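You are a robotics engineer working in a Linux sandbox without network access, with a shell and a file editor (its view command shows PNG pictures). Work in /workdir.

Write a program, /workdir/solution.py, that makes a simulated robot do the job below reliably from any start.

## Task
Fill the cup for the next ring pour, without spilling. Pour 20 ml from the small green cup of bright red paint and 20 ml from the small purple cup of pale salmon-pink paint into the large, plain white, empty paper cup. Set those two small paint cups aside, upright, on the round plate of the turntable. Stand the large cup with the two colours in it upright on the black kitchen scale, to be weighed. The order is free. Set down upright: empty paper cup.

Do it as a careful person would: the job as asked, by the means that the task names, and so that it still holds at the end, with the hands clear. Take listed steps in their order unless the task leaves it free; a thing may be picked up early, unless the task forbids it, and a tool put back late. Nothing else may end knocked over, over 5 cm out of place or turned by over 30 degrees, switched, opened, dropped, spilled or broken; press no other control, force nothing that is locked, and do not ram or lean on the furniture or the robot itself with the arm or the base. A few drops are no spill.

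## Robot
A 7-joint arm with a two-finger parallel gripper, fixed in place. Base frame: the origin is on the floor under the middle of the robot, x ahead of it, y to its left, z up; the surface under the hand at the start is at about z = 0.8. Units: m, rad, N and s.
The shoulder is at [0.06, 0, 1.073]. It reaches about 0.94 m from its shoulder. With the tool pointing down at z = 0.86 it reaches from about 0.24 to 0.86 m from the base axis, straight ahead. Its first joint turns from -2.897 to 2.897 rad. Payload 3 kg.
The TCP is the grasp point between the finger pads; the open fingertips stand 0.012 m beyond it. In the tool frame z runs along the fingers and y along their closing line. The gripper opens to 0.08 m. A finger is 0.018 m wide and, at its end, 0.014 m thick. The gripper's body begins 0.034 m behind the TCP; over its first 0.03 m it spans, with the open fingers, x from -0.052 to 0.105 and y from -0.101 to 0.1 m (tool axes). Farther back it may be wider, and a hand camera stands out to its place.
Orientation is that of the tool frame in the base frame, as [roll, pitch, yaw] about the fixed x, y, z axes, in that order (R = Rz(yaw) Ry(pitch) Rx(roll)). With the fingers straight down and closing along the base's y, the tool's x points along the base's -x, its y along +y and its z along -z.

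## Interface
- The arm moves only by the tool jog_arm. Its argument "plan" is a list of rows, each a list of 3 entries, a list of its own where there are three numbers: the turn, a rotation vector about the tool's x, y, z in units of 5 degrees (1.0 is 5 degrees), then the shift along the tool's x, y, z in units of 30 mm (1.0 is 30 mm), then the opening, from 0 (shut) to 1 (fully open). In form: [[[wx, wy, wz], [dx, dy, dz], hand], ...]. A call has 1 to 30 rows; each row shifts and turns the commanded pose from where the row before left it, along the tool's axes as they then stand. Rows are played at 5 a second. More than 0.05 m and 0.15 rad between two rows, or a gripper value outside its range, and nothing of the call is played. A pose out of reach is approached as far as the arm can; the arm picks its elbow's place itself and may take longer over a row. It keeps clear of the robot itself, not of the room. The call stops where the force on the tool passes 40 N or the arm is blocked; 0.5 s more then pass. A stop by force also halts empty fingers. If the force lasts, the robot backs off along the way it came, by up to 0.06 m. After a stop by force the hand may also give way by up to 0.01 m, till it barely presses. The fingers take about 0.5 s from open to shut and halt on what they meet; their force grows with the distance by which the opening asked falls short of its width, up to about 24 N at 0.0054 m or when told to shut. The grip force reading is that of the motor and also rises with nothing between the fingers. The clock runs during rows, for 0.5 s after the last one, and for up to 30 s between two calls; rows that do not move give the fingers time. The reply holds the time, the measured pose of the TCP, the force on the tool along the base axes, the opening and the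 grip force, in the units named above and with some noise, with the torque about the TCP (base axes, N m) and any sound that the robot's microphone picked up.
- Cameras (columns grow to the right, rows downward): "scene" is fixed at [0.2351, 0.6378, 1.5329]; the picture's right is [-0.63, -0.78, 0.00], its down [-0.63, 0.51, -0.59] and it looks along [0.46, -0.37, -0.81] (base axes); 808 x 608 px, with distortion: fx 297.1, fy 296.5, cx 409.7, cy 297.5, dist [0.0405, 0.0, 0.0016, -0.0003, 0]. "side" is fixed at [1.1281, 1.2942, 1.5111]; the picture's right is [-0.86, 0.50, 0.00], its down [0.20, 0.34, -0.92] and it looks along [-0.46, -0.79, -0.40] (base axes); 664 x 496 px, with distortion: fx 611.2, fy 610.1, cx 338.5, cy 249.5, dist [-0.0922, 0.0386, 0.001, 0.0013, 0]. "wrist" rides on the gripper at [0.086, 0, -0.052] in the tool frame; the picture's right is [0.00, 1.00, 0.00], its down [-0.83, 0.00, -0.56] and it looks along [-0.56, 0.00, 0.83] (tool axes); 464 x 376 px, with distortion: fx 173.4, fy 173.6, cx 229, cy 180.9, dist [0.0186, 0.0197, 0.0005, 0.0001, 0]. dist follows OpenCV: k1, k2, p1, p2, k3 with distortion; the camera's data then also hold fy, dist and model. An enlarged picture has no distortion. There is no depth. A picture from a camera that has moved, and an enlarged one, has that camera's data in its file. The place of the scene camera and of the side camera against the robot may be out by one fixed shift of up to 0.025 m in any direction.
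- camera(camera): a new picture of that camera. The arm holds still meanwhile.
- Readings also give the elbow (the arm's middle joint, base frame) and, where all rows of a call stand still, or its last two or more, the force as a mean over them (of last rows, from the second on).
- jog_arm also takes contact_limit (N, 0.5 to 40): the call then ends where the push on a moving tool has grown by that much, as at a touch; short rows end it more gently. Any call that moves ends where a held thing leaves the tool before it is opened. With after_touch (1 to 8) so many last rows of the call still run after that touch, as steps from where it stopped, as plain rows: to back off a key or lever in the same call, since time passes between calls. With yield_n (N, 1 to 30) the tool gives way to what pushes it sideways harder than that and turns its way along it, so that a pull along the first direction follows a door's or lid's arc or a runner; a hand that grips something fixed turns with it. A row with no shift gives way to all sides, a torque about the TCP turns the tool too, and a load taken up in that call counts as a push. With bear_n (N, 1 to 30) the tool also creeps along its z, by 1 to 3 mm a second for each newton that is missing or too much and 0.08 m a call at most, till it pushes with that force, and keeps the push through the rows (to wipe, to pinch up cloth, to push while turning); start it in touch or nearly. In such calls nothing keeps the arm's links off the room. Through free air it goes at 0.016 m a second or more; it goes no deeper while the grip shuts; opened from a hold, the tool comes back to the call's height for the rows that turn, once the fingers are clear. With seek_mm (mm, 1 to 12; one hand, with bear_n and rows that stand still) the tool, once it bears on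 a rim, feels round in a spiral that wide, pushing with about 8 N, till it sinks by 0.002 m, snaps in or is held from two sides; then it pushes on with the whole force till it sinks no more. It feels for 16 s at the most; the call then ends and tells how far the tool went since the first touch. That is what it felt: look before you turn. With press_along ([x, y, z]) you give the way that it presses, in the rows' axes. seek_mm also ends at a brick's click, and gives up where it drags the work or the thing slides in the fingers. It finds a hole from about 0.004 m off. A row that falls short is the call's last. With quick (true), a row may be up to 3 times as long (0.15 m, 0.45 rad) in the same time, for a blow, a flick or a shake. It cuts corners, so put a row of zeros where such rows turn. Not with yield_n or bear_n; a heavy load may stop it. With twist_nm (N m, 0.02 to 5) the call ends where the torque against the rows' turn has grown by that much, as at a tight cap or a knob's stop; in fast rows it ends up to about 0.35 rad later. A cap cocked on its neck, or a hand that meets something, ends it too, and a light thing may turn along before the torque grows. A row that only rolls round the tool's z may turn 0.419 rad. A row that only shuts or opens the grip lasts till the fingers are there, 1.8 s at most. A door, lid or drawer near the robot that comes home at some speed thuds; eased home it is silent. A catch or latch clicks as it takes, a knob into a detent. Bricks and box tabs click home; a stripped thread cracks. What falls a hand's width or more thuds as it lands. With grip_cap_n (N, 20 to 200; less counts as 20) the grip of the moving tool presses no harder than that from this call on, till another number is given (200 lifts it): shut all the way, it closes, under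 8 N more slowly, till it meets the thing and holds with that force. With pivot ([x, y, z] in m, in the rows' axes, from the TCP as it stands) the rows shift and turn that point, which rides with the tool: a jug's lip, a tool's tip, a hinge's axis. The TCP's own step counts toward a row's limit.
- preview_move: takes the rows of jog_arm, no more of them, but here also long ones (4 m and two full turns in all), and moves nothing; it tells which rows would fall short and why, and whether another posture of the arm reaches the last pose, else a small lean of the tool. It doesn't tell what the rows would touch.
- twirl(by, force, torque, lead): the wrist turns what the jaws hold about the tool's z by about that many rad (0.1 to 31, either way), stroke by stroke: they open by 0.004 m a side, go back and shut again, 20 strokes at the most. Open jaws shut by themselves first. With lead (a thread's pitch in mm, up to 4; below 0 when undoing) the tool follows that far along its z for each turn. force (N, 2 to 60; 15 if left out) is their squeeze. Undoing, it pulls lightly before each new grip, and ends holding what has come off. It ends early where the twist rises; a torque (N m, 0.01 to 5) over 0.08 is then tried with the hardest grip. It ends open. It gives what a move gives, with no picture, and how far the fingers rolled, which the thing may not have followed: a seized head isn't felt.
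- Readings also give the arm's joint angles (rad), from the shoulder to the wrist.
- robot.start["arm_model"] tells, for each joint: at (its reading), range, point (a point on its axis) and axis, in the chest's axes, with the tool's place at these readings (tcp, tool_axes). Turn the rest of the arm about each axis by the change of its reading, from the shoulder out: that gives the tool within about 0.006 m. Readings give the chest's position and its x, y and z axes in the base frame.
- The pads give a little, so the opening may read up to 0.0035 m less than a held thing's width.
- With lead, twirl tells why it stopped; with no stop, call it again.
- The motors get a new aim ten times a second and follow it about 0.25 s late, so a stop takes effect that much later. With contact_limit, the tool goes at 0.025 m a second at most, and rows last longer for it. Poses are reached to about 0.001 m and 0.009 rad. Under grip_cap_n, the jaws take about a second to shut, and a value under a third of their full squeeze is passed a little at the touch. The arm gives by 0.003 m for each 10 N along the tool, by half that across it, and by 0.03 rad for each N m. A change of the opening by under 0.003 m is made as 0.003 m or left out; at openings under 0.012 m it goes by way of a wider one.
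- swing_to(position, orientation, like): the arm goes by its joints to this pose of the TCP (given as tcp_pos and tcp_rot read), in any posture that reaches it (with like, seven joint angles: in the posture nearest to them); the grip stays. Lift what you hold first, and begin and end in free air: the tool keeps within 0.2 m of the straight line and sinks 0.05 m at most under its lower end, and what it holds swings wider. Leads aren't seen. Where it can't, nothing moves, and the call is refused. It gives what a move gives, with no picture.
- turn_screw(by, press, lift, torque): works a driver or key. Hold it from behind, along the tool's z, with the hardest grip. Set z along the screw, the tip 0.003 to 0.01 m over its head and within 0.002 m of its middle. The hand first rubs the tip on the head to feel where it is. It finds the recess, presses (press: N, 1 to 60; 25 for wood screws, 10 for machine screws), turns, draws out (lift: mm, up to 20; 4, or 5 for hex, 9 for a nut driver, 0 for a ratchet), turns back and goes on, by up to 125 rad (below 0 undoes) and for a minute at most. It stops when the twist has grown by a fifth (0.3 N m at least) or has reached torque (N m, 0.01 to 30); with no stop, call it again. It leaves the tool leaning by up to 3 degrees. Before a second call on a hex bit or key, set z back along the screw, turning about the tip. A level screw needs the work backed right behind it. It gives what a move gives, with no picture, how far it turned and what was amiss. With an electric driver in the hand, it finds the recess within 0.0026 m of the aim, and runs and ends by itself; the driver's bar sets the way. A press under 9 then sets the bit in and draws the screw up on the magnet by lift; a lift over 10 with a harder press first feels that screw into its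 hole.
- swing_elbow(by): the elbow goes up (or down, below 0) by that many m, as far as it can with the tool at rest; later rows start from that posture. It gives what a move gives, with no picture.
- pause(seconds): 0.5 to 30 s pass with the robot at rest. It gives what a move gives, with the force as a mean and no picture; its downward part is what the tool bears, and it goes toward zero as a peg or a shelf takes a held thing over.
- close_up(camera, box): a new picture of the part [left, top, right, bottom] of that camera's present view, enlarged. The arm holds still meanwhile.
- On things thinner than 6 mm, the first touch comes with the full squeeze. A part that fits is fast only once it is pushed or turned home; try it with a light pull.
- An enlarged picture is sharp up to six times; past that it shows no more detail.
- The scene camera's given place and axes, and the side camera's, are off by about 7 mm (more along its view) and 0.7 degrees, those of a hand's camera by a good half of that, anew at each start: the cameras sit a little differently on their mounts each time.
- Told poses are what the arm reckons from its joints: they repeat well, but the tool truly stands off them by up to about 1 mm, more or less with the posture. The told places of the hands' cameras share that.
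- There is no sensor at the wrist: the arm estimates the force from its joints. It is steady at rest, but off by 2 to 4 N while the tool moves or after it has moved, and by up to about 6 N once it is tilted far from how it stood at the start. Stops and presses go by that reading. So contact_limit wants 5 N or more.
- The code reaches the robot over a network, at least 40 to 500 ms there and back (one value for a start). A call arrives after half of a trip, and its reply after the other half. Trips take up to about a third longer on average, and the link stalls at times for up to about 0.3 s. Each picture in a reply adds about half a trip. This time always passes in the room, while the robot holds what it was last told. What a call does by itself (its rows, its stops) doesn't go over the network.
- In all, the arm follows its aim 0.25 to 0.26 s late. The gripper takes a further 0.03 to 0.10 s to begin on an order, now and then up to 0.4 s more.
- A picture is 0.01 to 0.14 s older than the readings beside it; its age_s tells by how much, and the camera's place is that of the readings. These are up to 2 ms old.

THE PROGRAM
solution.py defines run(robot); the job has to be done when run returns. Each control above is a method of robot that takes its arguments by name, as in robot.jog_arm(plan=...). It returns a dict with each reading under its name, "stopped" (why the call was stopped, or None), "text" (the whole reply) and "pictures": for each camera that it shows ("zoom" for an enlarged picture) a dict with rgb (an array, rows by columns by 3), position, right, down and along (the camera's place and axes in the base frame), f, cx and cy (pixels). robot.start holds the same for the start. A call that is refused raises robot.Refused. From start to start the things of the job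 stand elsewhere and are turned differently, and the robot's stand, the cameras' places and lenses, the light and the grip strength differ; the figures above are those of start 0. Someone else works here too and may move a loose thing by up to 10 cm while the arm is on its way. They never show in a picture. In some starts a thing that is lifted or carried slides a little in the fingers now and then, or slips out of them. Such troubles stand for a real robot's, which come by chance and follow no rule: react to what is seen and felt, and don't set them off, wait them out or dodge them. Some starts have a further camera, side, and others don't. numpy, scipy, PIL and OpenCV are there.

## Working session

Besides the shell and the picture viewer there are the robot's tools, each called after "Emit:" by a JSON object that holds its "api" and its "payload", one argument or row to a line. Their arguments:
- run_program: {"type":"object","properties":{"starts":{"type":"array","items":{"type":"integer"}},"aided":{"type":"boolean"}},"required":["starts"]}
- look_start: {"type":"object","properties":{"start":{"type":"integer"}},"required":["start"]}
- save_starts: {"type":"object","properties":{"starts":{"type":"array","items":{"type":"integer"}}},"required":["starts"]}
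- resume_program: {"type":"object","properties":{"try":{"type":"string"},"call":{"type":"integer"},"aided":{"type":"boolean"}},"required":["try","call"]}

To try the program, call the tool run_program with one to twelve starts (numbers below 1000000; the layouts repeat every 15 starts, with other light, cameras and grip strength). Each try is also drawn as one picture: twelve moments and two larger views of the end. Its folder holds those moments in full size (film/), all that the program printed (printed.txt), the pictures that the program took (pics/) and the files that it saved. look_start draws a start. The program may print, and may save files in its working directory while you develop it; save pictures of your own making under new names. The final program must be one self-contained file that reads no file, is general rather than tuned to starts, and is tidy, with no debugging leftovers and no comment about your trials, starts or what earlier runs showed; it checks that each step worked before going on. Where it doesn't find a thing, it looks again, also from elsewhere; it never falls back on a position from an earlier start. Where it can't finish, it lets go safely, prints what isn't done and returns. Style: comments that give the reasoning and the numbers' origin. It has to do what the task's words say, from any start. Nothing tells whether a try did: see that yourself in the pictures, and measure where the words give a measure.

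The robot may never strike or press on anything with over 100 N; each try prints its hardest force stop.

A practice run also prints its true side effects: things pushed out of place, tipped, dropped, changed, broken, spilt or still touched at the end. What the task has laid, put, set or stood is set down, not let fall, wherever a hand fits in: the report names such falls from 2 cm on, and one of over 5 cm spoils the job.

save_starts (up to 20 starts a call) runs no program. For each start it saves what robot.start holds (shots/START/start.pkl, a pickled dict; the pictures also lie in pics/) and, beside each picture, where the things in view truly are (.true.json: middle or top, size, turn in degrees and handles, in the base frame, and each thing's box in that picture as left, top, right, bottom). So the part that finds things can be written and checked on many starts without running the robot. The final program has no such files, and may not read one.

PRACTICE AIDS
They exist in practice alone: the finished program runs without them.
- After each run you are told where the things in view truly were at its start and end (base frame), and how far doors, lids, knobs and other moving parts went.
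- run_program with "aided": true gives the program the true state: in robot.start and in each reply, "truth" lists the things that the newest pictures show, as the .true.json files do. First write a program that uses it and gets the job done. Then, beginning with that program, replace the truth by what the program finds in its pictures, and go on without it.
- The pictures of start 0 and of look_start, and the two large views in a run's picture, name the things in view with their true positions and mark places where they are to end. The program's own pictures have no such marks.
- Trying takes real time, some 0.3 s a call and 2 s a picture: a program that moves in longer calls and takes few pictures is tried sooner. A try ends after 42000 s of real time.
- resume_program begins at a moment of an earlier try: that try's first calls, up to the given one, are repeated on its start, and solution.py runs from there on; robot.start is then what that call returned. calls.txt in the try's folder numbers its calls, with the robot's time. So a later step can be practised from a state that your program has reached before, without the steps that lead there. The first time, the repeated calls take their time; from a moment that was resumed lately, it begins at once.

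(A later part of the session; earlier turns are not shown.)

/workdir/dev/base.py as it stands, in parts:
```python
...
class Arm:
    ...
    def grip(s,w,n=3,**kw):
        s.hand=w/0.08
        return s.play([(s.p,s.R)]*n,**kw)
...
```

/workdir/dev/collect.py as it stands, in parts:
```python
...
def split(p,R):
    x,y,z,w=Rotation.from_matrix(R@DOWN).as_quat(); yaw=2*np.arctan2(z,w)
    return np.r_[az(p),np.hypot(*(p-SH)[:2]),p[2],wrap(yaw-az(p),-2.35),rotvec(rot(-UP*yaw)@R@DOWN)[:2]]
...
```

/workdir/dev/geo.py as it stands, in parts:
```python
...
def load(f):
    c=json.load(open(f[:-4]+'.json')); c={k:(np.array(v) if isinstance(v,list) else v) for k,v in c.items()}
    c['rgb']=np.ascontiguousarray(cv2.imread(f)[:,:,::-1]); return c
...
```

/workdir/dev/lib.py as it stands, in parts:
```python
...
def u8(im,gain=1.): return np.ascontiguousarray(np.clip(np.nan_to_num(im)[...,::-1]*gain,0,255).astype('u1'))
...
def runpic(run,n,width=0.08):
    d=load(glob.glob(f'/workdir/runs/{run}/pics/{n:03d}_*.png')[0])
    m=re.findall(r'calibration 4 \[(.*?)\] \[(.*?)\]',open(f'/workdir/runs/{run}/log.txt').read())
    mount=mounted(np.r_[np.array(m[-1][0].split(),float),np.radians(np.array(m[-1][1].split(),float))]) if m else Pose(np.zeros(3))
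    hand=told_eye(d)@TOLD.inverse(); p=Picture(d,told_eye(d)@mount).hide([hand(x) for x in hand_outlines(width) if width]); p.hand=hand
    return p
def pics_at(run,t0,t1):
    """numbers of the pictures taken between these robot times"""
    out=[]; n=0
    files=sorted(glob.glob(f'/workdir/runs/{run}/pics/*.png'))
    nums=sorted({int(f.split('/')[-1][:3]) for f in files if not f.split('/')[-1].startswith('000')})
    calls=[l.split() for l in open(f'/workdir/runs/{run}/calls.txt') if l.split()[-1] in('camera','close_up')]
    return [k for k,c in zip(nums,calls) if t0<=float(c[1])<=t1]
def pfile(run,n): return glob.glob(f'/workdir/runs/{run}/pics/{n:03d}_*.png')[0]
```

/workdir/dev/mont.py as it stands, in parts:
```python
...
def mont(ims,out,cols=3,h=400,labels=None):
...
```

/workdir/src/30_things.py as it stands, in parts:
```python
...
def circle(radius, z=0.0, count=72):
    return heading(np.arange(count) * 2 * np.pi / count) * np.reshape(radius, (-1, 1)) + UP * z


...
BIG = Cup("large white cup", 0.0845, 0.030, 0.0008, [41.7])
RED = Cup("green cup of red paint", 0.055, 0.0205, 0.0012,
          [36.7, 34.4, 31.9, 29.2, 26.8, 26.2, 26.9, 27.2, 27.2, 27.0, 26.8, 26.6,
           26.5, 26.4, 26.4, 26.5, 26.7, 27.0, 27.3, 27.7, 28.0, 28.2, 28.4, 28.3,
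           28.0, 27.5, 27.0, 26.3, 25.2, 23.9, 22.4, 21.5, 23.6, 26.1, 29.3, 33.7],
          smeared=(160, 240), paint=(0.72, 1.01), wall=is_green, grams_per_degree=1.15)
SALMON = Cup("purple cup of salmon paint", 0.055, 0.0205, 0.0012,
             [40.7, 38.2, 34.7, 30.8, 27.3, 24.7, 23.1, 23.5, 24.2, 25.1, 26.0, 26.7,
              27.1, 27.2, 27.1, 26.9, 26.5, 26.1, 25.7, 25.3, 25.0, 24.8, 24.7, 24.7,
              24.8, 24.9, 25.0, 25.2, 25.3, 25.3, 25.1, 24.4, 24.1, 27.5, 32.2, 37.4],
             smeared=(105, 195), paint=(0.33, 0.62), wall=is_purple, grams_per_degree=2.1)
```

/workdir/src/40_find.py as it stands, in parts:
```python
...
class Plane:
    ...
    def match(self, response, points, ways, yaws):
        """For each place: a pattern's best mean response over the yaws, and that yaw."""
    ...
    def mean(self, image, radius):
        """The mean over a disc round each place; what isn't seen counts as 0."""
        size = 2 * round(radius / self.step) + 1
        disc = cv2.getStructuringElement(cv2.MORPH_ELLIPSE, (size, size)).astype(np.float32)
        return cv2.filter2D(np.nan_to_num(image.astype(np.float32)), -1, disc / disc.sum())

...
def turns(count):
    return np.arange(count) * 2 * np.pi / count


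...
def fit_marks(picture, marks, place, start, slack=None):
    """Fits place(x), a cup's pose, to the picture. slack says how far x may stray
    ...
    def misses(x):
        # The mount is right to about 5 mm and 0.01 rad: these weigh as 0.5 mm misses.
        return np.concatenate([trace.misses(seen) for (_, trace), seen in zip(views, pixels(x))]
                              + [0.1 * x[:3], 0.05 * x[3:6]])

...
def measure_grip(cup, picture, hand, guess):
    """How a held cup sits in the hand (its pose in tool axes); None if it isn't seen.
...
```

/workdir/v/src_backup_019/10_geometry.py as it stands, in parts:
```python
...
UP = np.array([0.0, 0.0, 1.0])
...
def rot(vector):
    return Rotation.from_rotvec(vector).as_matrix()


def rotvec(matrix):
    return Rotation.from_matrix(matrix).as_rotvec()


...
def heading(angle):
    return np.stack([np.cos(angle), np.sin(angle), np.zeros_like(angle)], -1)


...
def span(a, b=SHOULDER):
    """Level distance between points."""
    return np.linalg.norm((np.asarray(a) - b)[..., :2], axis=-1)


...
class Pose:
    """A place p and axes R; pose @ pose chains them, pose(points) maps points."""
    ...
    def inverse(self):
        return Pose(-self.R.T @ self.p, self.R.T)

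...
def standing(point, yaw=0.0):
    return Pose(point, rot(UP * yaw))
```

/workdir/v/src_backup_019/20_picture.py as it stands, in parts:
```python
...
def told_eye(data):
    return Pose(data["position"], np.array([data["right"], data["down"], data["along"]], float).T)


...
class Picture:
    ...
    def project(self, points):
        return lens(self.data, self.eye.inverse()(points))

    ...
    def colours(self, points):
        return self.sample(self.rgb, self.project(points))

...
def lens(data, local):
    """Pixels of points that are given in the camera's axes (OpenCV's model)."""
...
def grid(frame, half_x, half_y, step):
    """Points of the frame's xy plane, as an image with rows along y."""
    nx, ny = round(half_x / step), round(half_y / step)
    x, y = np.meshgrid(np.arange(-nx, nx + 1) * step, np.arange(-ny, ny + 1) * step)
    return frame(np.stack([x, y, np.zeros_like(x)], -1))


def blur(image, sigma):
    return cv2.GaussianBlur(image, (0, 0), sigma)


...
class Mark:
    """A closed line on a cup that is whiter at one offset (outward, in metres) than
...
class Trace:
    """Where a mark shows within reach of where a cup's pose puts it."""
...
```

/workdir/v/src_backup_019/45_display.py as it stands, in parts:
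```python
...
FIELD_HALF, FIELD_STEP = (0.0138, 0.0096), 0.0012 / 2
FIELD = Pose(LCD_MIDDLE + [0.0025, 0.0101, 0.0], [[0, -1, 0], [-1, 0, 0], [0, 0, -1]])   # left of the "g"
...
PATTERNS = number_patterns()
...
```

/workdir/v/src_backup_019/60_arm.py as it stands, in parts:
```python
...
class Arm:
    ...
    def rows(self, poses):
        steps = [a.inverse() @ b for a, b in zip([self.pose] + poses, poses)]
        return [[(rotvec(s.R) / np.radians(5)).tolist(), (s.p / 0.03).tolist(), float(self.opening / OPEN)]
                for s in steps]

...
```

```bash
cd /workdir && cut -c1-200 runs/020_start31/log.txt | awk '$1>=235 && $1<=375' | grep -v "stopped"; echo; cut -c1-200 runs/020_start20/log.txt | awk '$1>=210 && $1<=262' | grep -v "stopped"; cat dev/mont.py
```

```text
243 hover [-1.1  1.5  0. ]
249 shut 0.0464 20.8 [-1.2, 1.2, 0.6]
249 grip [0.54 0.51 0.55 0.58] [ 0.5 -1.1 -0.4] [-2.4  0.4  2.3]
249 grip [0.48 0.54 0.54 0.52] [ 0.4 -1.1 -0.1] [-2.   0.6  2.2]
249 rim not seen in hand 0.0464
255 grip [0.68 0.63 0.58 0.63] [-2.9 -2.4  1.1] [-1.5 -0.3 -3.3]
255     err [ 0. -0. -1.] yaw 4 tilt 1/2
264 located turntable [0.35   0.6323 0.87  ] 0 err [-0.  2.  0.] yaw 90 tilt 0/None
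265 located purple cup of salmon paint [0.3172 0.5699 0.87  ] 96 err [ 1.  0. -0.] yaw -0 tilt 0/0
271 grip [0.74 0.75 0.73 0.71] [ 0.   1.1 -0.5] [ 0.3 -0.6 -5.2]
271     err [-1.  0. -1.] yaw 10 tilt 1/1
278 down True [ 0.6 -0.4 -0.1] [-0.7, 1.5, 0.4]
286 score green cup of red paint 0.49
286 not at green cup of red paint [0.316 0.693 0.87 ]
299 survey green cup of red paint []
316 survey green cup of red paint [[0.313, 0.691], [0.329, 0.757]]
320 located green cup of red paint [0.3139 0.6921 0.87  ] 65 err [-2. -1. -0.] yaw 0 tilt 0/0
325 score green cup of red paint 0.45
325 not at green cup of red paint [0.314 0.692 0.87 ]
338 survey green cup of red paint []
354 survey green cup of red paint [[0.313, 0.689], [0.329, 0.757]]
359 located green cup of red paint [0.3137 0.6916 0.87  ] 65 err [-2. -1. -0.] yaw 0 tilt 0/0
365 grasps 150 [(0.0202, 0.066, [-0.09, -0.0, -0.1]), (0.0203, 0.066, [0.09, 0.0, -0.1])]
374 hover [ 0.3 -0.8  0. ]

216 located purple cup of salmon paint [0.3645 0.4674 0.87  ] 79 err [ 0. -2. -0.] yaw 0 tilt 0/0
221 located green cup of red paint [0.8416 0.1293 0.8   ] 7 err [-3. -1.  1.] yaw 0 tilt 0/0
228 grasps 109 [(0.0235, 0.066, [-0.05, -0.0, -0.1]), (0.0213, 0.066, [0.13, -0.0, -0.1])]
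233 share 0.47
233 hover None
233 SETBACK the green cup of red paint is no longer under the hand
243 located green cup of red paint [0.8419 0.1293 0.8   ] 7 err [-2. -0.  1.] yaw 0 tilt 0/0
249 grasps 109 [(0.0233, 0.066, [-0.05, 0.0, -0.1]), (0.0198, 0.066, [0.13, 0.0, -0.1])]
255 share 0.54
255 hover [-1.1  0.2  0. ]
261 shut 0.0502 17.3 [-1.6, -0.8, 2.6]
261 grip [0.7  0.63 0.6  0.67] [-2.3  0.9  0.7] [-1.3 -0.2 -1.4]
261     err [-2.  2. -0.] yaw 2 tilt 1/0
import sys,cv2,numpy as np
def mont(ims,out,cols=3,h=400,labels=None):
    L=[]
    for k,im in enumerate(ims):
        if isinstance(im,str): im=cv2.imread(im)
        im=cv2.resize(im,(int(im.shape[1]*h/im.shape[0]),h),interpolation=cv2.INTER_AREA if im.shape[0]>h else cv2.INTER_CUBIC)
        if labels: cv2.putText(im,str(labels[k]),(4,16),0,0.5,(0,255,255),1,cv2.LINE_AA)
        L.append(im)
    rows=[np.hstack(L[i:i+cols]) for i in range(0,len(L),cols)]
    W=max(r.shape[1] for r in rows)
    cv2.imwrite(out,np.vstack([np.pad(r,((0,0),(0,W-r.shape[1]),(0,0))) for r in rows]))
if __name__=='__main__':
    f=sys.argv[4:]
    mont(f,sys.argv[1],int(sys.argv[2]),int(sys.argv[3]),[x.split('/')[-1][:-4] for x in f])
```

```bash
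cd /workdir && cat > v/t.py <<'EOF'
exec(open('/workdir/dev/lib.py').read())
for r,a,b in [('020_start31',284,287),('020_start31',319,326),('020_start20',232,234),('020_start20',254,256),('020_start22',239,241)]: print(r,pics_at(r,a,b))
EOF
python3 v/t.py
```

```text
020_start31 [291, 292]
020_start31 [334, 339, 340]
020_start20 [254]
020_start20 [275]
020_start22 [258]
```

```bash
cd /workdir && cat > v/t.py <<'EOF'
exec(open('/workdir/dev/lib.py').read())
L=[('020_start31',291),('020_start31',334),('020_start31',339),('020_start20',254),('020_start20',275),('020_start22',258)]
mont([pfile(r,n) for r,n in L],'/workdir/v/a.png',3,400,[f'{r[4:]} {n}' for r,n in L])
EOF
python3 v/t.py
```

```text
(no output)
```

View /workdir/v/a.png

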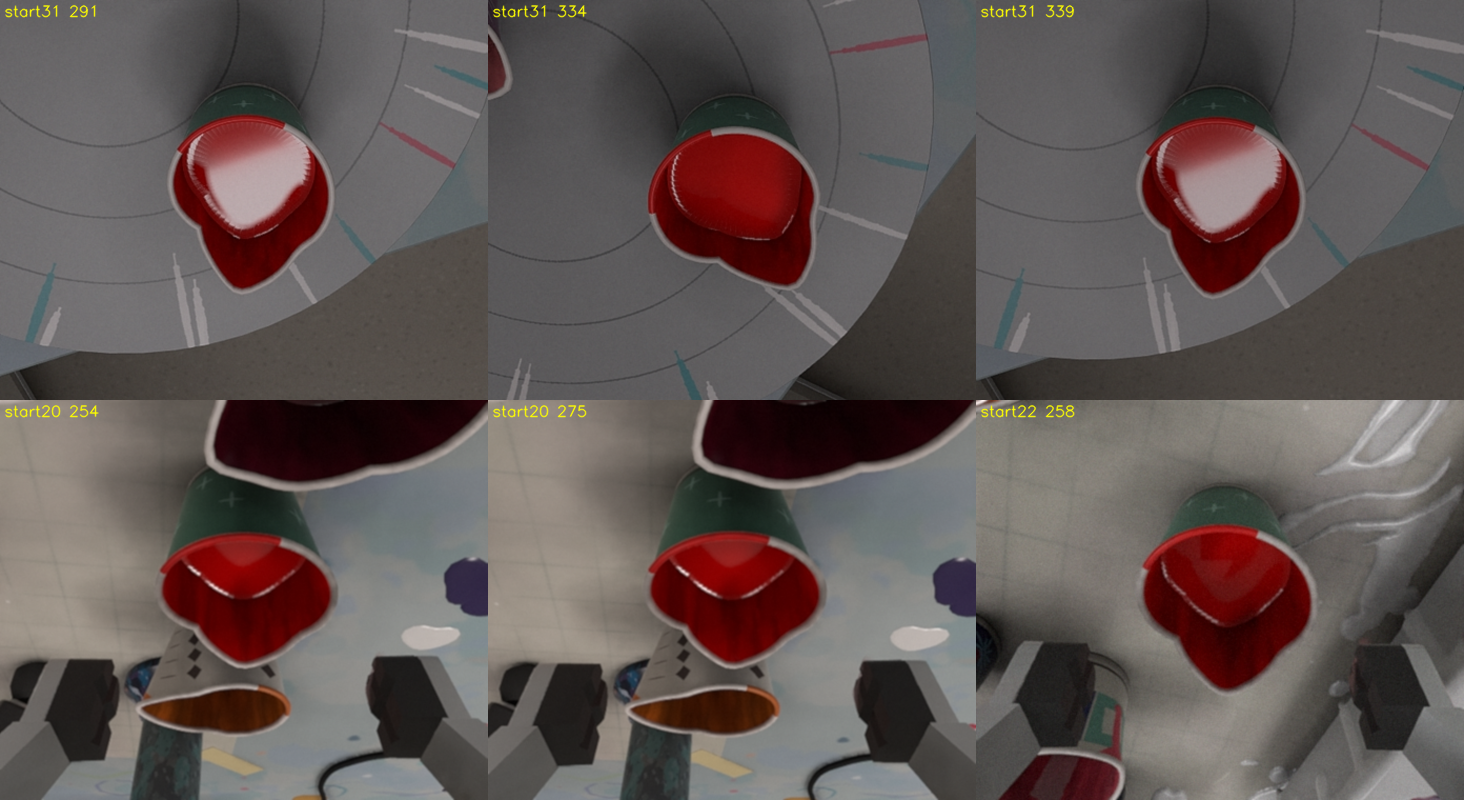

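```bash
cd /workdir && cat > dev/hover_eval.py <<'EOF'
exec(open('/workdir/dev/lib.py').read())
from multiprocessing import Pool
log=lambda *a:None
CUPS={'large':BIG,'green':RED,'purple':SALMON}
def cases():
    for d in sorted(glob.glob('/workdir/runs/0[12][890]_start*')):
        run=d.split('/')[-1]
        if run[:3] not in('018','019','020'): continue
        last=None
        for l in open(d+'/log.txt'):
            m=re.match(r'(\d+) located (large|green|purple).*?\[(.*?)\] (-?\d+)',l)
            if m: last=(m[2],np.array(m[3].split(),float),np.radians(float(m[4])))
            m=re.match(r'(\d+) grasps \d+ \[\([-\d.e]+, ([\d.]+)',l)
            if m: op=float(m[2])
            m=re.match(r'(\d+) hover (.*)',l)
            if m: yield run,pics_at(run,float(m[1])-1.5,float(m[1])+0.6)[0],last,op,m[2]
def ev(c):
    run,n,(k,p,yaw),op,res=c; cup=CUPS[k]; P=runpic(run,n,op); out=[]
    inner=cup.near_marks[1]
    sets={'near':cup.near_marks,'held':cup.held_marks,'all':cup.far_marks+cup.held_marks}
    row={}
    for name,marks in sets.items():
        def f(d):
            pose=standing(p+d,yaw)
            q,s=fit_marks(P,marks,lambda x: standing([x[0],x[1],pose.p[2]],x[2]),[*pose.p[:2],pose.yaw],[0.01,0.01,0.3])
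            return q,s
        q,s=f(np.zeros(3)); bad=0
        for a in turns(6):
            for r in (0.008,0.02):
                q2,s2=f(heading(a)*r)
                if span(q2.p,q.p)>0.003: bad=max(bad,s2)
        row[name]=(round(s,2),round(bad,2),round(1000*span(q.p,p),1))
    return run,n,k,res,row
if __name__=='__main__':
    with Pool(4) as pool: R=pool.map(ev,list(cases()))
    pickle.dump(R,open('/workdir/v/hover.pkl','wb'))
    for k in CUPS:
        for name in ('near','held','all'):
            v=np.array([r[4][name] for r in R if r[2]==k and r[4]['near'][0]>0.3])
            print(k,name,len(v),'good',np.sort(v[:,0])[:5],'bad',np.sort(v[:,1])[-5:],'shift',np.sort(v[:,2])[-3:])
EOF
nproc; OMP_NUM_THREADS=1 timeout 560 python3 dev/hover_eval.py
```

```text
2Traceback (most recent call last):
  File "/workdir/dev/hover_eval.py", line 35, in <module>
    with Pool(4) as pool: R=pool.map(ev,list(cases()))
                                        ~~~~^^^^^^^^^
  File "/workdir/dev/hover_eval.py", line 16, in cases
    if m: yield run,pics_at(run,float(m[1])-1.5,float(m[1])+0.6)[0],last,op,m[2]
                    ~~~~~~~~~~~~~~~~~~~~~~~~~~~~~~~~~~~~~~~~~~~~^^^
IndexError: list index out of range
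```

```bash
cd /workdir && sed -i 's/if m: yield run,pics_at(run,float(m\[1\])-1.5,float(m\[1\])+0.6)\[0\],last,op,m\[2\]/if m and (n:=pics_at(run,float(m[1])-0.6,float(m[1])+2.5)): yield run,n[0],last,op,m[2]/; s/Pool(4)/Pool(2)/' dev/hover_eval.py && grep -n "" runs/020_start20/calls.txt | awk '$2>228 && $2<236'; OMP_NUM_THREADS=1 timeout 570 python3 dev/hover_eval.py
```

```text
221:221 229.8 s preview_move
222:222 231.6 s jog_arm
223:223 233.4 s jog_arm
224:224 233.5 s close_up
225:225 235.8 s pause
large near 27 good [0.81 0.83 0.83 0.84 0.86] bad [0.27 0.28 0.28 0.31 0.31] shift [0.8 1.  1.1]
large held 27 good [0.89 0.9  0.9  0.9  0.9 ] bad [0.48 0.48 0.49 0.49 0.53] shift [0.8 1.1 1.1]
large all 27 good [0.81 0.83 0.83 0.84 0.86] bad [0.27 0.28 0.28 0.31 0.31] shift [0.8 1.  1.1]
green near 41 good [0.48 0.54 0.54 0.59 0.66] bad [0.35 0.36 0.37 0.38 0.38] shift [2.  2.1 2.5]
green held 41 good [0.5  0.52 0.52 0.53 0.55] bad [0.43 0.43 0.44 0.46 0.49] shift [1.8 2.  2.2]
green all 41 good [0.43 0.47 0.55 0.56 0.62] bad [0.33 0.33 0.34 0.36 0.38] shift [1.9 2.1 2.1]
purple near 35 good [0.74 0.74 0.79 0.79 0.8 ] bad [0.38 0.38 0.39 0.41 0.42] shift [1.2 1.3 1.6]
purple held 35 good [0.77 0.79 0.8  0.8  0.81] bad [0.44 0.44 0.46 0.49 0.53] shift [1.3 1.4 1.5]
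purple all 35 good [0.73 0.76 0.76 0.78 0.79] bad [0.34 0.34 0.35 0.36 0.43] shift [1.3 1.3 1.6]
```

```bash
cd /workdir && sed -i "s/sets={'near':cup.near_marks,'held':cup.held_marks,'all':cup.far_marks+cup.held_marks}/sets={'near':[inner]}/; s/for name in ('near','held','all'):/for name in ('near',):/; s/for a in turns(6)/for a in turns(10)/; s/for r in (0.008,0.02)/for r in (0.007,0.012,0.02,0.04)/" dev/hover_eval.py && OMP_NUM_THREADS=1 timeout 570 python3 dev/hover_eval.py
```

```text
large near 27 good [0.89 0.9  0.9  0.9  0.9 ] bad [0.46 0.46 0.5  0.5  0.5 ] shift [0.8 1.1 1.1]
green near 41 good [0.55 0.61 0.64 0.66 0.66] bad [0.54 0.55 0.57 0.61 0.61] shift [2.7 2.8 3. ]
purple near 35 good [0.87 0.87 0.93 0.94 0.94] bad [0.54 0.54 0.56 0.56 0.57] shift [1.4 1.4 1.5]
```

```bash
cd /workdir && cat > v/t.py <<'EOF'
exec(open('/workdir/dev/lib.py').read())
R=pickle.load(open('/workdir/v/hover.pkl','rb'))
R=sorted([r for r in R if r[2]=='green'],key=lambda r:r[4]['near'][0])
sys.argv=['x']; src=open('/workdir/dev/hover_eval.py').read().split("if __name__")[0]; exec(src)
C={(c[0],c[1]):c for c in cases()}
ims=[];lab=[]
for r in R[:4]:
    run,n,(k,p,yaw),op,res=C[r[0],r[1]]; P=runpic(run,n,op); cup=RED; pose=standing(p,yaw); inner=cup.near_marks[1]
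    q,s=fit_marks(P,[inner],lambda x: standing([x[0],x[1],pose.p[2]],x[2]),[*pose.p[:2],pose.yaw],[0.01,0.01,0.3])
    t=Trace(P,inner,q,0.0014); px=P.project(q(inner.points)); ms=t.misses(px)
    im=u8(P.rgb,1.4); k=3
    im=cv2.resize(im,None,fx=k,fy=k,interpolation=cv2.INTER_CUBIC)
    for u,v,f,sh,m in zip(px,t.pixels,t.found,t.shown,ms):
        if sh:
            cv2.circle(im,tuple(((u+.5)*k).astype(int)),4,(0,255,0) if f and abs(m)<0.0006 else (255,0,0),-1)
            if f: cv2.circle(im,tuple(((v+.5)*k).astype(int)),2,(0,255,255),-1)
    c=((px.mean(0)+.5)*k).astype(int); h=int(np.ptp(px,axis=0).max()*k*0.62)
    ims.append(im[max(c[1]-h,0):c[1]+h,max(c[0]-h,0):c[0]+h]); lab.append(f'{run} {n} {s:.2f}')
mont(ims,'/workdir/v/a.png',2,520,lab)
EOF
python3 v/t.py
```

```text
(no output)
```

View /workdir/v/a.png

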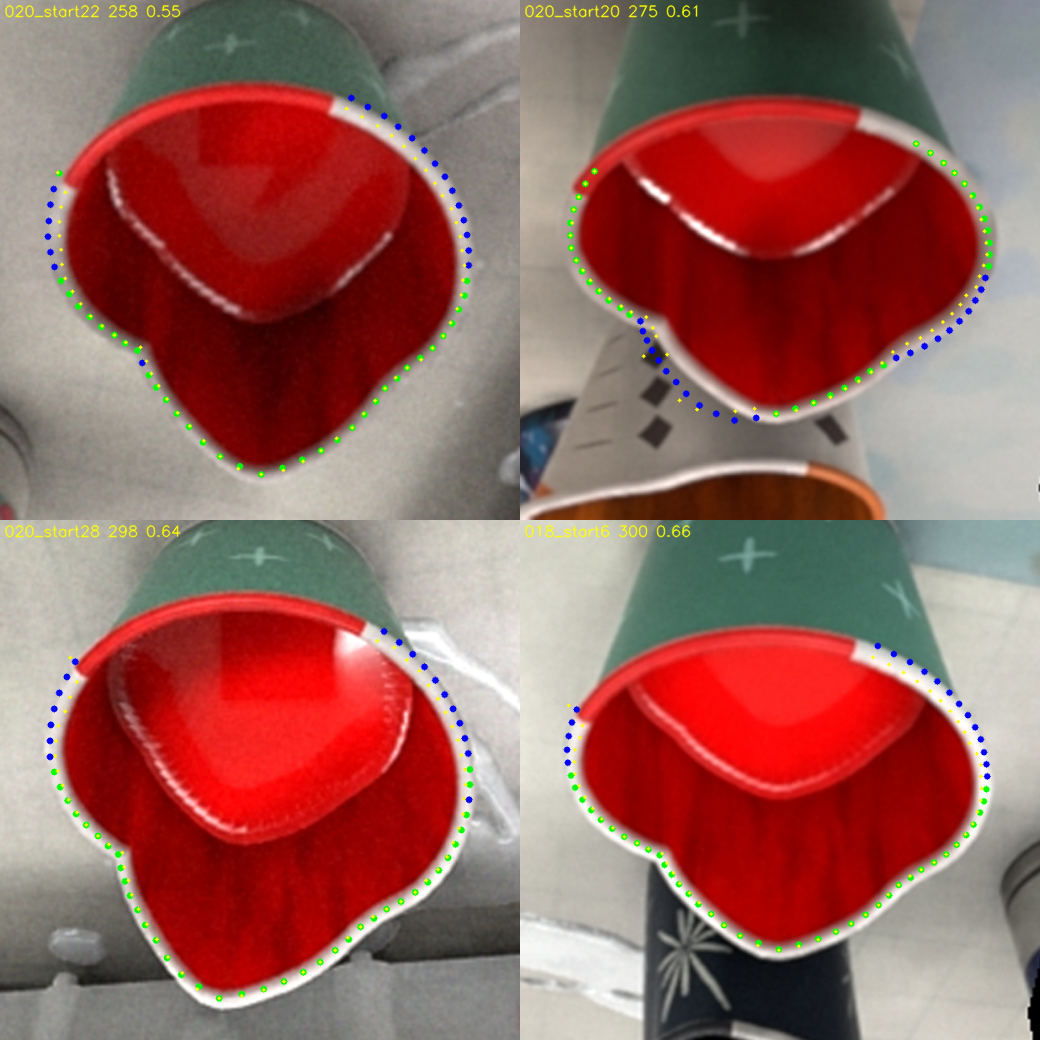

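```bash
cd /workdir && cat > v/t.py <<'EOF'
src=open('/workdir/dev/hover_eval.py').read().split("def ev")[0]; exec(src)
def ev(c):
    run,n,(k,p,yaw),op,res=c; cup=CUPS[k]; P=runpic(run,n,op); roll=0.0008 if cup is BIG else 0.0012
    row={}
    for e in (0,3,6,9):
        inner=Mark(cup.rim-UP*0.0003,0.0006-roll-e*1e-4,(-0.0006-roll-e*1e-4,),cup.white)
        for name,marks in (('inner',[inner]),('both',cup.far_marks+[inner])):
            def f(d):
                pose=standing(p+d,yaw)
                return fit_marks(P,marks,lambda x: standing([x[0],x[1],pose.p[2]],x[2]),[*pose.p[:2],pose.yaw],[0.01,0.01,0.3])
            q,s=f(np.zeros(3)); bad=0
            for a in turns(5):
                q2,s2=f(heading(a)*0.008)
                if span(q2.p,q.p)>0.003: bad=max(bad,s2)
            row[name,e]=(round(s,2),round(bad,2),round(1000*span(q.p,p),1))
    return run,n,k,res,row
with Pool(2) as pool: R=pool.map(ev,[c for c in cases() if c[2][0]!='large'])
for k in ('green','purple'):
    for key in R[0][4]:
        v=np.array([r[4][key] for r in R if r[2]==k and r[4]['both',0][0]>0.3])
        print(k,key,len(v),'good',np.sort(v[:,0])[:5],np.median(v[:,0]),'bad',np.sort(v[:,1])[-3:],'shift',np.sort(v[:,2])[-3:],np.median(v[:,2]))
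EOF
OMP_NUM_THREADS=1 timeout 570 python3 v/t.py
```

```text
green ('inner', 0) 41 good [0.55 0.61 0.64 0.66 0.66] 0.79 bad [0.48 0.55 0.7 ] shift [2.7 2.8 3. ] 1.7
green ('both', 0) 41 good [0.48 0.54 0.54 0.59 0.66] 0.82 bad [0.34 0.36 0.36] shift [2.  2.1 2.5] 1.1
green ('inner', 3) 41 good [0.79 0.79 0.8  0.91 0.93] 0.98 bad [0.48 0.48 0.52] shift [2.4 2.4 2.5] 1.3
green ('both', 3) 41 good [0.62 0.62 0.76 0.8  0.81] 0.95 bad [0.37 0.38 0.42] shift [2.  2.2 2.4] 1.0
green ('inner', 6) 41 good [0.86 0.86 0.86 0.89 0.95] 0.98 bad [0.48 0.52 0.54] shift [2.  2.1 2.3] 1.0
green ('both', 6) 41 good [0.75 0.79 0.84 0.84 0.84] 0.94 bad [0.35 0.37 0.38] shift [2.  2.  2.2] 0.9
green ('inner', 9) 41 good [0.64 0.68 0.68 0.7  0.71] 0.77 bad [0.5  0.54 0.61] shift [1.7 1.7 2. ] 0.7
green ('both', 9) 41 good [0.67 0.72 0.74 0.76 0.77] 0.83 bad [0.34 0.34 0.36] shift [1.7 1.8 2.1] 0.8
purple ('inner', 0) 35 good [0.87 0.87 0.93 0.94 0.94] 0.98 bad [0.48 0.52 0.52] shift [1.4 1.4 1.5] 0.7
purple ('both', 0) 35 good [0.74 0.74 0.79 0.79 0.8 ] 0.94 bad [0.38 0.4  0.41] shift [1.2 1.3 1.6] 0.8
purple ('inner', 3) 35 good [0.8  0.8  0.8  0.81 0.81] 0.93 bad [0.54 0.54 0.56] shift [1.1 1.2 1.2] 0.6
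purple ('both', 3) 35 good [0.73 0.75 0.76 0.78 0.79] 0.92 bad [0.34 0.35 0.36] shift [1.2 1.2 1.4] 0.7
purple ('inner', 6) 35 good [0.63 0.67 0.69 0.7  0.7 ] 0.74 bad [0.52 0.63 0.63] shift [1.8 1.9 2.2] 0.9
purple ('both', 6) 35 good [0.65 0.66 0.66 0.67 0.67] 0.74 bad [0.37 0.38 0.4 ] shift [1.3 1.4 1.6] 0.7
purple ('inner', 9) 35 good [0.41 0.46 0.5  0.56 0.59] 0.7 bad [0.61 0.63 0.63] shift [2.6 2.7 3.4] 1.7
purple ('both', 9) 35 good [0.44 0.44 0.45 0.46 0.49] 0.54 bad [0.39 0.43 0.51] shift [1.3 1.6 2.3] 0.7
```

```bash
cd /workdir && grep -h "pour \|pours\|unread" runs/020_start26/log.txt runs/020_start21/log.txt | cut -c1-700 | grep -v "pour [89] " ; cat > v/t.py <<'EOF'
exec(open('/workdir/dev/lib.py').read())
for r,a,b in [('020_start26',488,535),('020_start21',310,323),('020_start28',412,426)]: print(r,pics_at(r,a,b))
EOF
python3 v/t.py
```

```text
265 pours [(0.1, -45), (0.09, -40), (0.07, -50), (0.06, 35)]
438 pours [(0.14, -60), (0.14, -65), (0.13, -40), (0.13, -55)]
493 unreadable [(58, 0.089, 1.15)]
493 unreadable [(59, 0.085, 1.18)]
500 unreadable [(59, 0.09, 1.09)]
500 unreadable [(59, 0.079, 1.18)]
504 unreadable [(59, 0.081, 1.15)]
504 unreadable [(59, 0.079, 1.17)]
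504 pour 34 14.0:34 16.0:34 18.0:34 20.0:34 22.0:34 24.0:34 26.0:34 28.0:34 30.0:34 32.0:34 34.0:34 36.0:34 38.0:34 40.0:38 42.7:40 45.5:42 48.2:45 51.0:48 53.7:51 56.4:55 -> None worst 0.09 1.09
527 unreadable [(59, 0.084, 1.11)]
527 unreadable [(59, 0.083, 1.13)]
534 pour 34 -> 59 worst 0.084 1.11
143 pours [(0.06, -45), (0.05, -40), (0.03, 35), (0.02, -35)]
273 pours [(0.1, -45), (0.08, -40), (0.06, -50), (0.04, 35)]
315 unreadable [(62, 0.149, 1.34)]
315 unreadable [(63, 0.152, 1.32)]
322 pour 35 14.0:35 16.0:35 18.0:35 20.0:35 22.0:35 24.0:35 26.0:35 28.0:35 30.0:35 32.0:35 34.0:35 36.0:35 38.0:35 40.0:35 42.0:35 44.0:38 45.6:36 47.6:39 49.1:41 50.7:43 52.3:46 53.8:48 55.4:51 57.0:54 58.5:56 60.1:59 -> 62 worst 0.152 1.32
020_start26 [353, 355, 357, 358, 360, 362, 363, 366, 367, 374, 375, 378, 379, 381, 384]
020_start21 [325, 327, 329, 332, 334, 335, 337, 339, 341]
020_start28 [414, 416, 418, 420, 422, 425, 427, 429, 431, 433, 435]
```

```bash
cd /workdir && cat > v/t.py <<'EOF'
exec(open('/workdir/dev/lib.py').read())
L=[('020_start26',n) for n in (355,357,358,362,367,384)]+[('020_start21',n) for n in (329,332,334,335,337,341)]+[('020_start28',n) for n in (422,425,427,429,431,435)]
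mont([pfile(r,n) for r,n in L],'/workdir/v/a.png',6,230,[f'{r[4:]} {n}' for r,n in L])
EOF
python3 v/t.py
```

```text
(no output)
```

View /workdir/v/a.png

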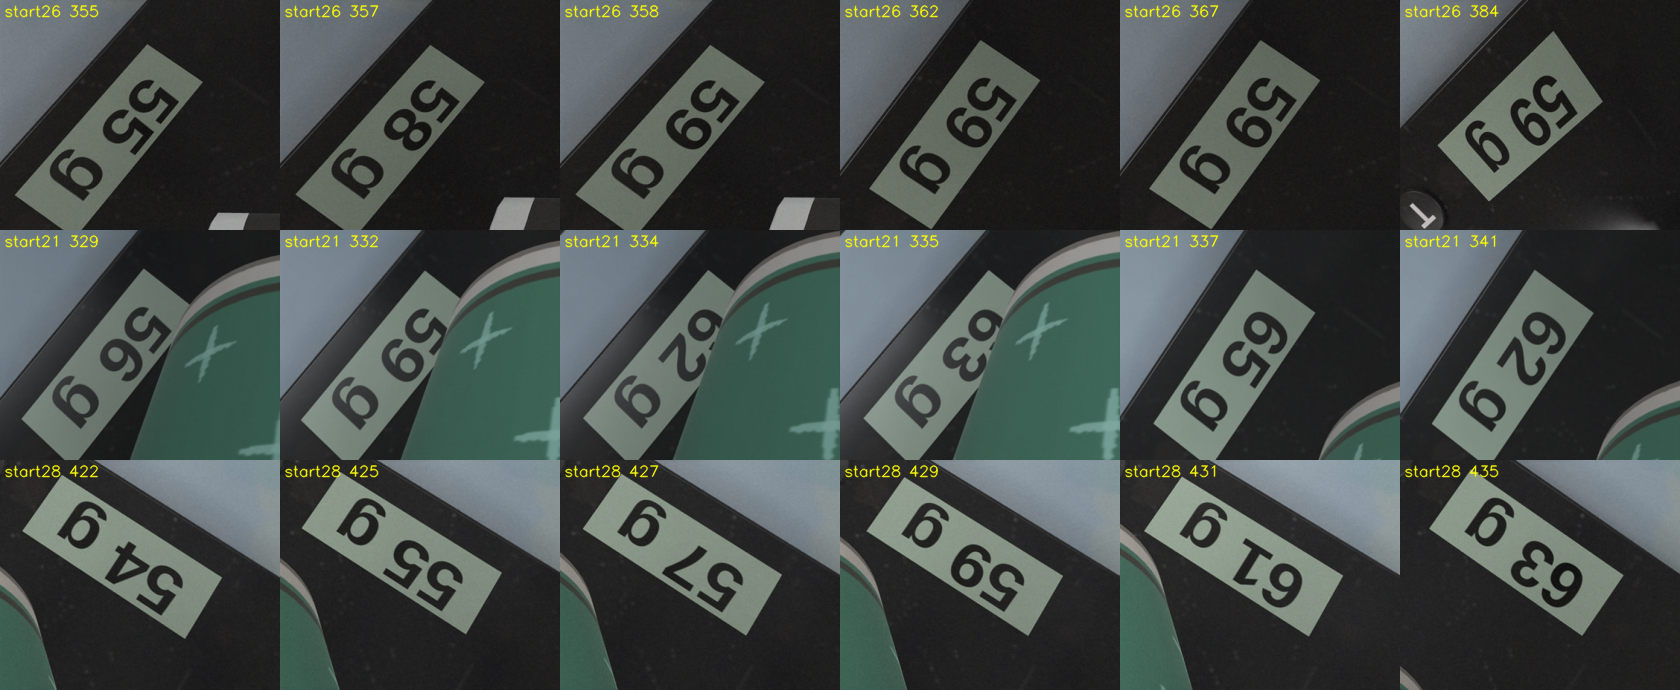

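```bash
cd /workdir && cut -c1-200 runs/020_start21/log.txt | awk '$1>=262 && $1<=285'; grep "located scale\|calib" runs/020_start26/log.txt; cat > v/t.py <<'EOF'
exec(open('/workdir/dev/lib.py').read())
def scale_of(run,t):
    m=[re.match(r'(\d+) located scale \[(.*?)\] (-?\d+)',l) for l in open(f'/workdir/runs/{run}/log.txt')]
    m=[x for x in m if x and int(x[1])<=t][-1]
    return standing(np.array(m[2].split(),float),np.radians(float(m[3])))
ims=[]
for run,n,t,v in [('020_start26',355,490,55),('020_start26',362,490,59),('020_start26',384,530,59),('020_start28',429,420,59)]:
    P=runpic(run,n,0); sc=scale_of(run,t); slack=0.004
    grey=P.colours(grid(sc@FIELD,FIELD_HALF[0]+slack,FIELD_HALF[1]+slack,FIELD_STEP))[...,1]
    ink=-blur(np.nan_to_num(grey,nan=np.nanmedian(grey)),0.9)
    r=cv2.matchTemplate(ink,PATTERNS[v],cv2.TM_CCOEFF_NORMED); y,x=np.unravel_index(r.argmax(),r.shape); h,w=PATTERNS[v].shape
    cut=ink[y:y+h,x:x+w]; nz=lambda a:(a-a.min())/np.ptp(a)*255
    print(1-r.max(),x,y,r.shape)
    ims+= [cv2.cvtColor(nz(ink).astype('u1'),cv2.COLOR_GRAY2BGR),np.dstack([nz(cut),nz(PATTERNS[v]),nz(cut)]).astype('u1')]
mont(ims,'/workdir/v/a.png',4,240)
EOF
python3 v/t.py
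```

```text
263 grip [0.77 0.72 0.75 0.77] [-0.5  0.9 -0.1] [0.9 0.6 1.9]
263     err [ 1. -3. -0.] yaw -1 tilt 1/0
268 scale score 0.7584982
268 located scale [ 0.2477 -0.2483  0.818 ] -45 err [-0. -1.  9.] yaw 90 tilt 0/0
273 located large white cup [ 0.2731 -0.2721  0.818 ] 0 err [ 0. -1.  0.] yaw 11 tilt 0/0
273 grip [0.61 0.64 0.62 0.63] [ 1.7 -0.7 -0.8] [-0.5  0.3  0.9]
273     err [0. 1. 0.] yaw -2 tilt 1/1
273 pours [(0.1, -45), (0.08, -40), (0.06, -50), (0.04, 35)]
278 grip [0.68 0.76 0.78 0.79] [-0.7 -0.9  0.6] [ -0.2  -1.1 -14.7]
278     err [-1. -1.  0.] yaw 13 tilt 2/1
58 calibration 4 [-0.0013 -0.0035 -0.008 ] [-0.17  0.53 -0.06] 1.0
74 located scale [ 0.3489 -0.1017  0.818 ] 0 err [-1. -2.  9.] yaw 90 tilt 0/0
117 located scale [ 0.3488 -0.1016  0.818 ] 0 err [-1. -2.  9.] yaw 90 tilt 0/0
257 located scale [ 0.3485 -0.1014  0.818 ] 0 err [-2. -1.  9.] yaw 90 tilt 0/0
430 located scale [ 0.3486 -0.1058  0.818 ] -3 err [-1. -6.  9.] yaw 87 tilt 0/0
591 located scale [ 0.3487 -0.1013  0.818 ] 0 err [-1. -1.  9.] yaw 90 tilt 0/0
0.064514756 8 9 (17, 18)
0.08112311 8 9 (17, 18)
0.060103238 7 9 (17, 18)
0.03382963 8 10 (17, 18)
```

View /workdir/v/a.png

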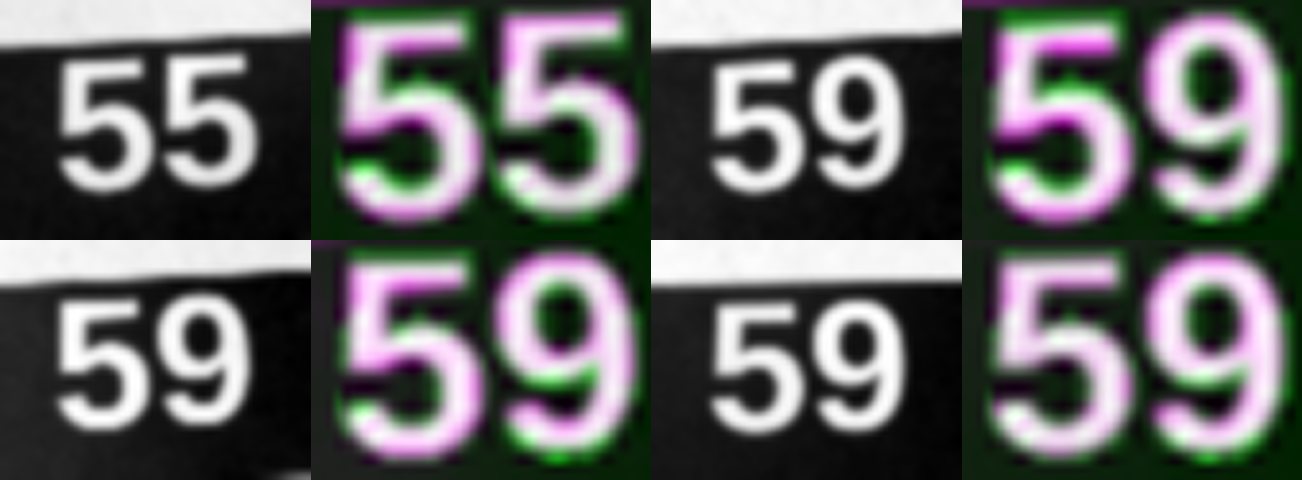

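```bash
cd /workdir && ls runs/020_start21/pics | sed -n 1,8p; ls runs/020_start21; cat dev/slides.py | head -30; ls dev; python3 -c "
import json,glob
print(json.load(open(sorted(glob.glob('runs/020_start21/pics/28*.json'))[0])))"
```

```text
000_scene.json
000_scene.png
000_side.json
000_side.png
000_wrist.json
000_wrist.png
001_wrist.json
001_wrist.png
calls.txt
film
film.png
log.txt
pics
printed.txt
solution.py
import sys,glob,re,numpy as np
for d in sorted(glob.glob(f'/workdir/runs/{sys.argv[1]}_start*'),key=lambda s:int(s.split('start')[1])):
    L=open(d+'/log.txt').read().splitlines(); out=[]; E=[]; shares=[]
    for k,l in enumerate(L):
        m=re.match(r'(\d+) grip \[(.*?)\] \[(.*?)\] \[(.*?)\]',l)
        if not m: continue
        sh,dp,dr=(np.array(x.split(),float) for x in m.groups()[1:]); shares.append(sh.max())
        e=re.search(r'err \[(.*?)\] yaw (-?\d+) tilt (\d+)/(\w+)',L[k+1]) if k+1<len(L) and 'located' not in L[k+1] else None
        ee=np.array(e[1].split(),float) if e else np.zeros(3); E.append(np.abs(ee).max())
        if np.abs(dp).max()>3.5 or np.abs(dr[:2]).max()>4 or sh.max()<.72 or np.abs(ee).max()>3: out.append(f't{m[1]} sh{sh.max()} d{dp.tolist()} r{dr.tolist()}'+(f' err{ee.tolist()} tilt {e[3]}/{e[4]}' if e else ''))
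    C=[l.split() for l in open(d+'/calls.txt') if l.split()[-1]=='close_up']; t=np.diff([float(c[1]) for c in C])
    print(d.split('_')[-1],'cycle %.2f'%np.median(t[(t>.75)&(t<3)]),'minshare',min(shares),'maxerr',max(E),*out,sep=' | ')
base.py
brief.sh
build.py
collect.py
dbg.py
ed.py
exp_density.py
geo.py
glyphs.py
hover_eval.py
hues.py
lcd.pkl
lib.py
mont.py
mounts.pkl
shape.py
shape2.py
shapes.pkl
show.sh
slides.py
{'position': [0.2939, -0.1713, 1.0223], 'right': [0.9756, -0.2134, -0.0498], 'down': [-0.1703, -0.8811, 0.4413], 'along': [-0.1381, -0.4221, -0.896], 'f': 949.8, 'cx': 627.9, 'cy': 509.6, 'age_s': 0.034}
```

```bash
cd /workdir && cat > dev/held_eval.py <<'EOF'
exec(open('/workdir/dev/lib.py').read())
from multiprocessing import Pool
import os
CUPS={'large':BIG,'green':RED,'purple':SALMON}
def takes(runs):
    for d in sorted(glob.glob('/workdir/runs/0*_start*')):
        run=d.split('/')[-1]
        if run[:3] not in runs: continue
        cur=None
        for l in open(d+'/log.txt'):
            m=re.match(r'(\d+) located (large|green|purple).*?\[(.*?)\] (-?\d+)',l)
            if m and not cur: last=(m[2],np.array(m[3].split(),float),np.radians(float(m[4])))
            m=re.match(r'(\d+) hover \[(.*)\]',l)
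            if m: sh=np.array(m[2].split(),float)/1000
            m=re.match(r'(\d+) shut ([\d.]+)',l)
            if m: cur=(float(m[1]),float(m[2]))
            m=re.match(r'(\d+) (down True|SETBACK)',l)
            if m and cur: yield run,last[0],standing(last[1]+sh,last[2]),cur[1],cur[0],float(m[1]); cur=None
def pictures(c):
    run,k,pose,w,t0,t1=c; cup=CUPS[k]; out=[]; grip=None
    for n in pics_at(run,t0-0.6,t1):
        f=pfile(run,n)
        if 'zoom' not in f: continue
        j=json.load(open(f[:-3]+'json')); eye=told_eye(j); hand=eye@TOLD.inverse()
        if grip is None: grip=hand.inverse()@pose
        px=lens(j,eye.inverse()((hand@grip)(cup.rim)))
        from PIL import Image; size=np.array(Image.open(f).size)
        if np.abs(px.mean(0)/size-.5).max()<0.2 and np.ptp(px[:,0])>0.4*size[0]: out.append(n)
    return grip,out
def chain(c):
    global log
    run,k,pose,w,t0,t1=c; cup=CUPS[k]; grip,ns=pictures(c); g0=grip; rows=[]
    for n in ns:
        P=runpic(run,n,w if cup is BIG else 0); got=[]
        log=lambda *a:got.append(a)
        g=measure_grip(cup,P,P.hand,grip); grip=g or grip
        rows.append((n,got[0][1].max(),*(1000*(grip(cup.top)-g0(cup.top))),*np.degrees(rotvec(grip.R@g0.R.T))))
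    return run,k,np.array(rows)
def report(R):
    A=np.vstack([r[2] for r in R]); print('n',len(A),'share min',np.sort(A[:,1])[:6],'median',np.median(A[:,1]),'mean',A[:,2:].mean(0).round(1),'sd',A[:,2:].std(0).round(1),'max spin',np.sort(np.abs(A[:,7]))[-6:].round(0))
    D=np.vstack([np.diff(r[2][:,2:],axis=0) for r in R]); print('  step mad',np.abs(D).mean(0).round(2))
if __name__=='__main__':
    T=[t for t in takes(sys.argv[1].split(',')) if t[1]==sys.argv[2]]; cup=CUPS[sys.argv[2]]
    for e in map(float,sys.argv[3:]):
        m=cup.held_marks[0]; m.light=0.0006-e/1000; m.darks=(-0.0006-e/1000,)
        with Pool(2) as pool: R=pool.map(chain,T)
        print('inner',e); report(R)
        pickle.dump(R,open(f'/workdir/v/held_{e}.pkl','wb'))
EOF
OMP_NUM_THREADS=1 timeout 575 python3 dev/held_eval.py 020 green 1.2 1.7
```

```text
inner 1.2
n 76 share min [0.59 0.68 0.7  0.72 0.72 0.73] median 0.79 mean [-2.5 -0.1  1.7  0.3  0.2 -0.7] sd [1.  1.  2.4 0.8 0.4 3.3] max spin [7. 7. 8. 8. 8. 8.]
  step mad [0.28 0.18 0.33 0.24 0.15 1.05]
inner 1.7
n 76 share min [0.59 0.7  0.74 0.75 0.77 0.79] median 0.84 mean [-1.8 -0.1  1.4 -0.1 -0.6 -0.1] sd [0.7 1.  2.3 0.6 0.3 2.8] max spin [ 2.  2.  3.  8. 13. 16.]
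  step mad [0.17 0.11 0.27 0.21 0.11 0.97]
```

```bash
cd /workdir && cat > v/t.py <<'EOF'
exec(open('/workdir/dev/held_eval.py').read().split("if __name__")[0])
R=pickle.load(open('/workdir/v/held_1.7.pkl','rb'))
np.set_printoptions(precision=2)
for r in R:
    if np.abs(r[2][:,7]).max()>5 or r[2][:,1].min()<0.72: print(r[0]); print(r[2])
T={t[0]:t for t in takes(['020']) if t[1]=='green'}
m=RED.held_marks[0]; m.light=0.0006-0.0017; m.darks=(-0.0006-0.0017,)
ims=[];lab=[]
for r in R:
    a=r[2]
    for row in a:
        if abs(row[7])>12 or row[1]<0.65:
            run,k,pose,w,t0,t1=[t for t in takes(['020']) if t[0]==r[0] and t[1]=='green' and int(row[0]) in pics_at(t[0],t[4]-1,t[5])][0]
            g0,_=pictures((run,k,pose,w,t0,t1)); P=runpic(run,int(row[0]),0)
            Rr=rot(np.radians(row[5:8]))@g0.R; g=Pose(g0(RED.top)+row[2:5]/1000-Rr@RED.top,Rr); q=P.hand@g
            im=cv2.resize(u8(P.rgb,1.3),None,fx=2,fy=2,interpolation=cv2.INTER_CUBIC)
            for mk in RED.held_marks:
                t=Trace(P,mk,q,0.0014); px=P.project(q(mk.points)); ms=t.misses(px)
                for u,v,f,sh,m in zip(px,t.pixels,t.found,t.shown,ms):
                    if sh: cv2.circle(im,tuple(((u+.5)*2).astype(int)),4,(0,255,0) if f and abs(m)<0.0006 else (255,0,0),-1)
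            ims.append(im); lab.append(f'{run} {row[0]:.0f} {row[1]:.2f} spin {row[7]:.0f}')
mont(ims[:4],'/workdir/v/a.png',3,480,lab)
EOF
python3 v/t.py
```

```text
020_start31
[[262.     0.59   0.     0.     0.    -0.    -0.     0.  ]
 [267.     0.74  -2.66  -2.46   0.83  -1.57  -1.12   0.57]
 [281.     0.7   -2.79  -2.47   0.87  -1.56  -1.03   0.94]]
020_start31
[[402.     0.8   -0.3    0.88  -0.1    1.13  -1.47  -0.64]
 [405.     0.82  -0.5    0.95  -0.02   1.05  -1.46  -0.96]
 [417.     0.81  -0.38   0.5    0.11  -0.55  -1.42 -16.44]
 [422.     0.79  -0.48   0.67   0.12  -0.42  -1.3  -13.4 ]
 [512.     0.81  -1.29   1.17   0.56   1.09  -1.03   8.27]]
```

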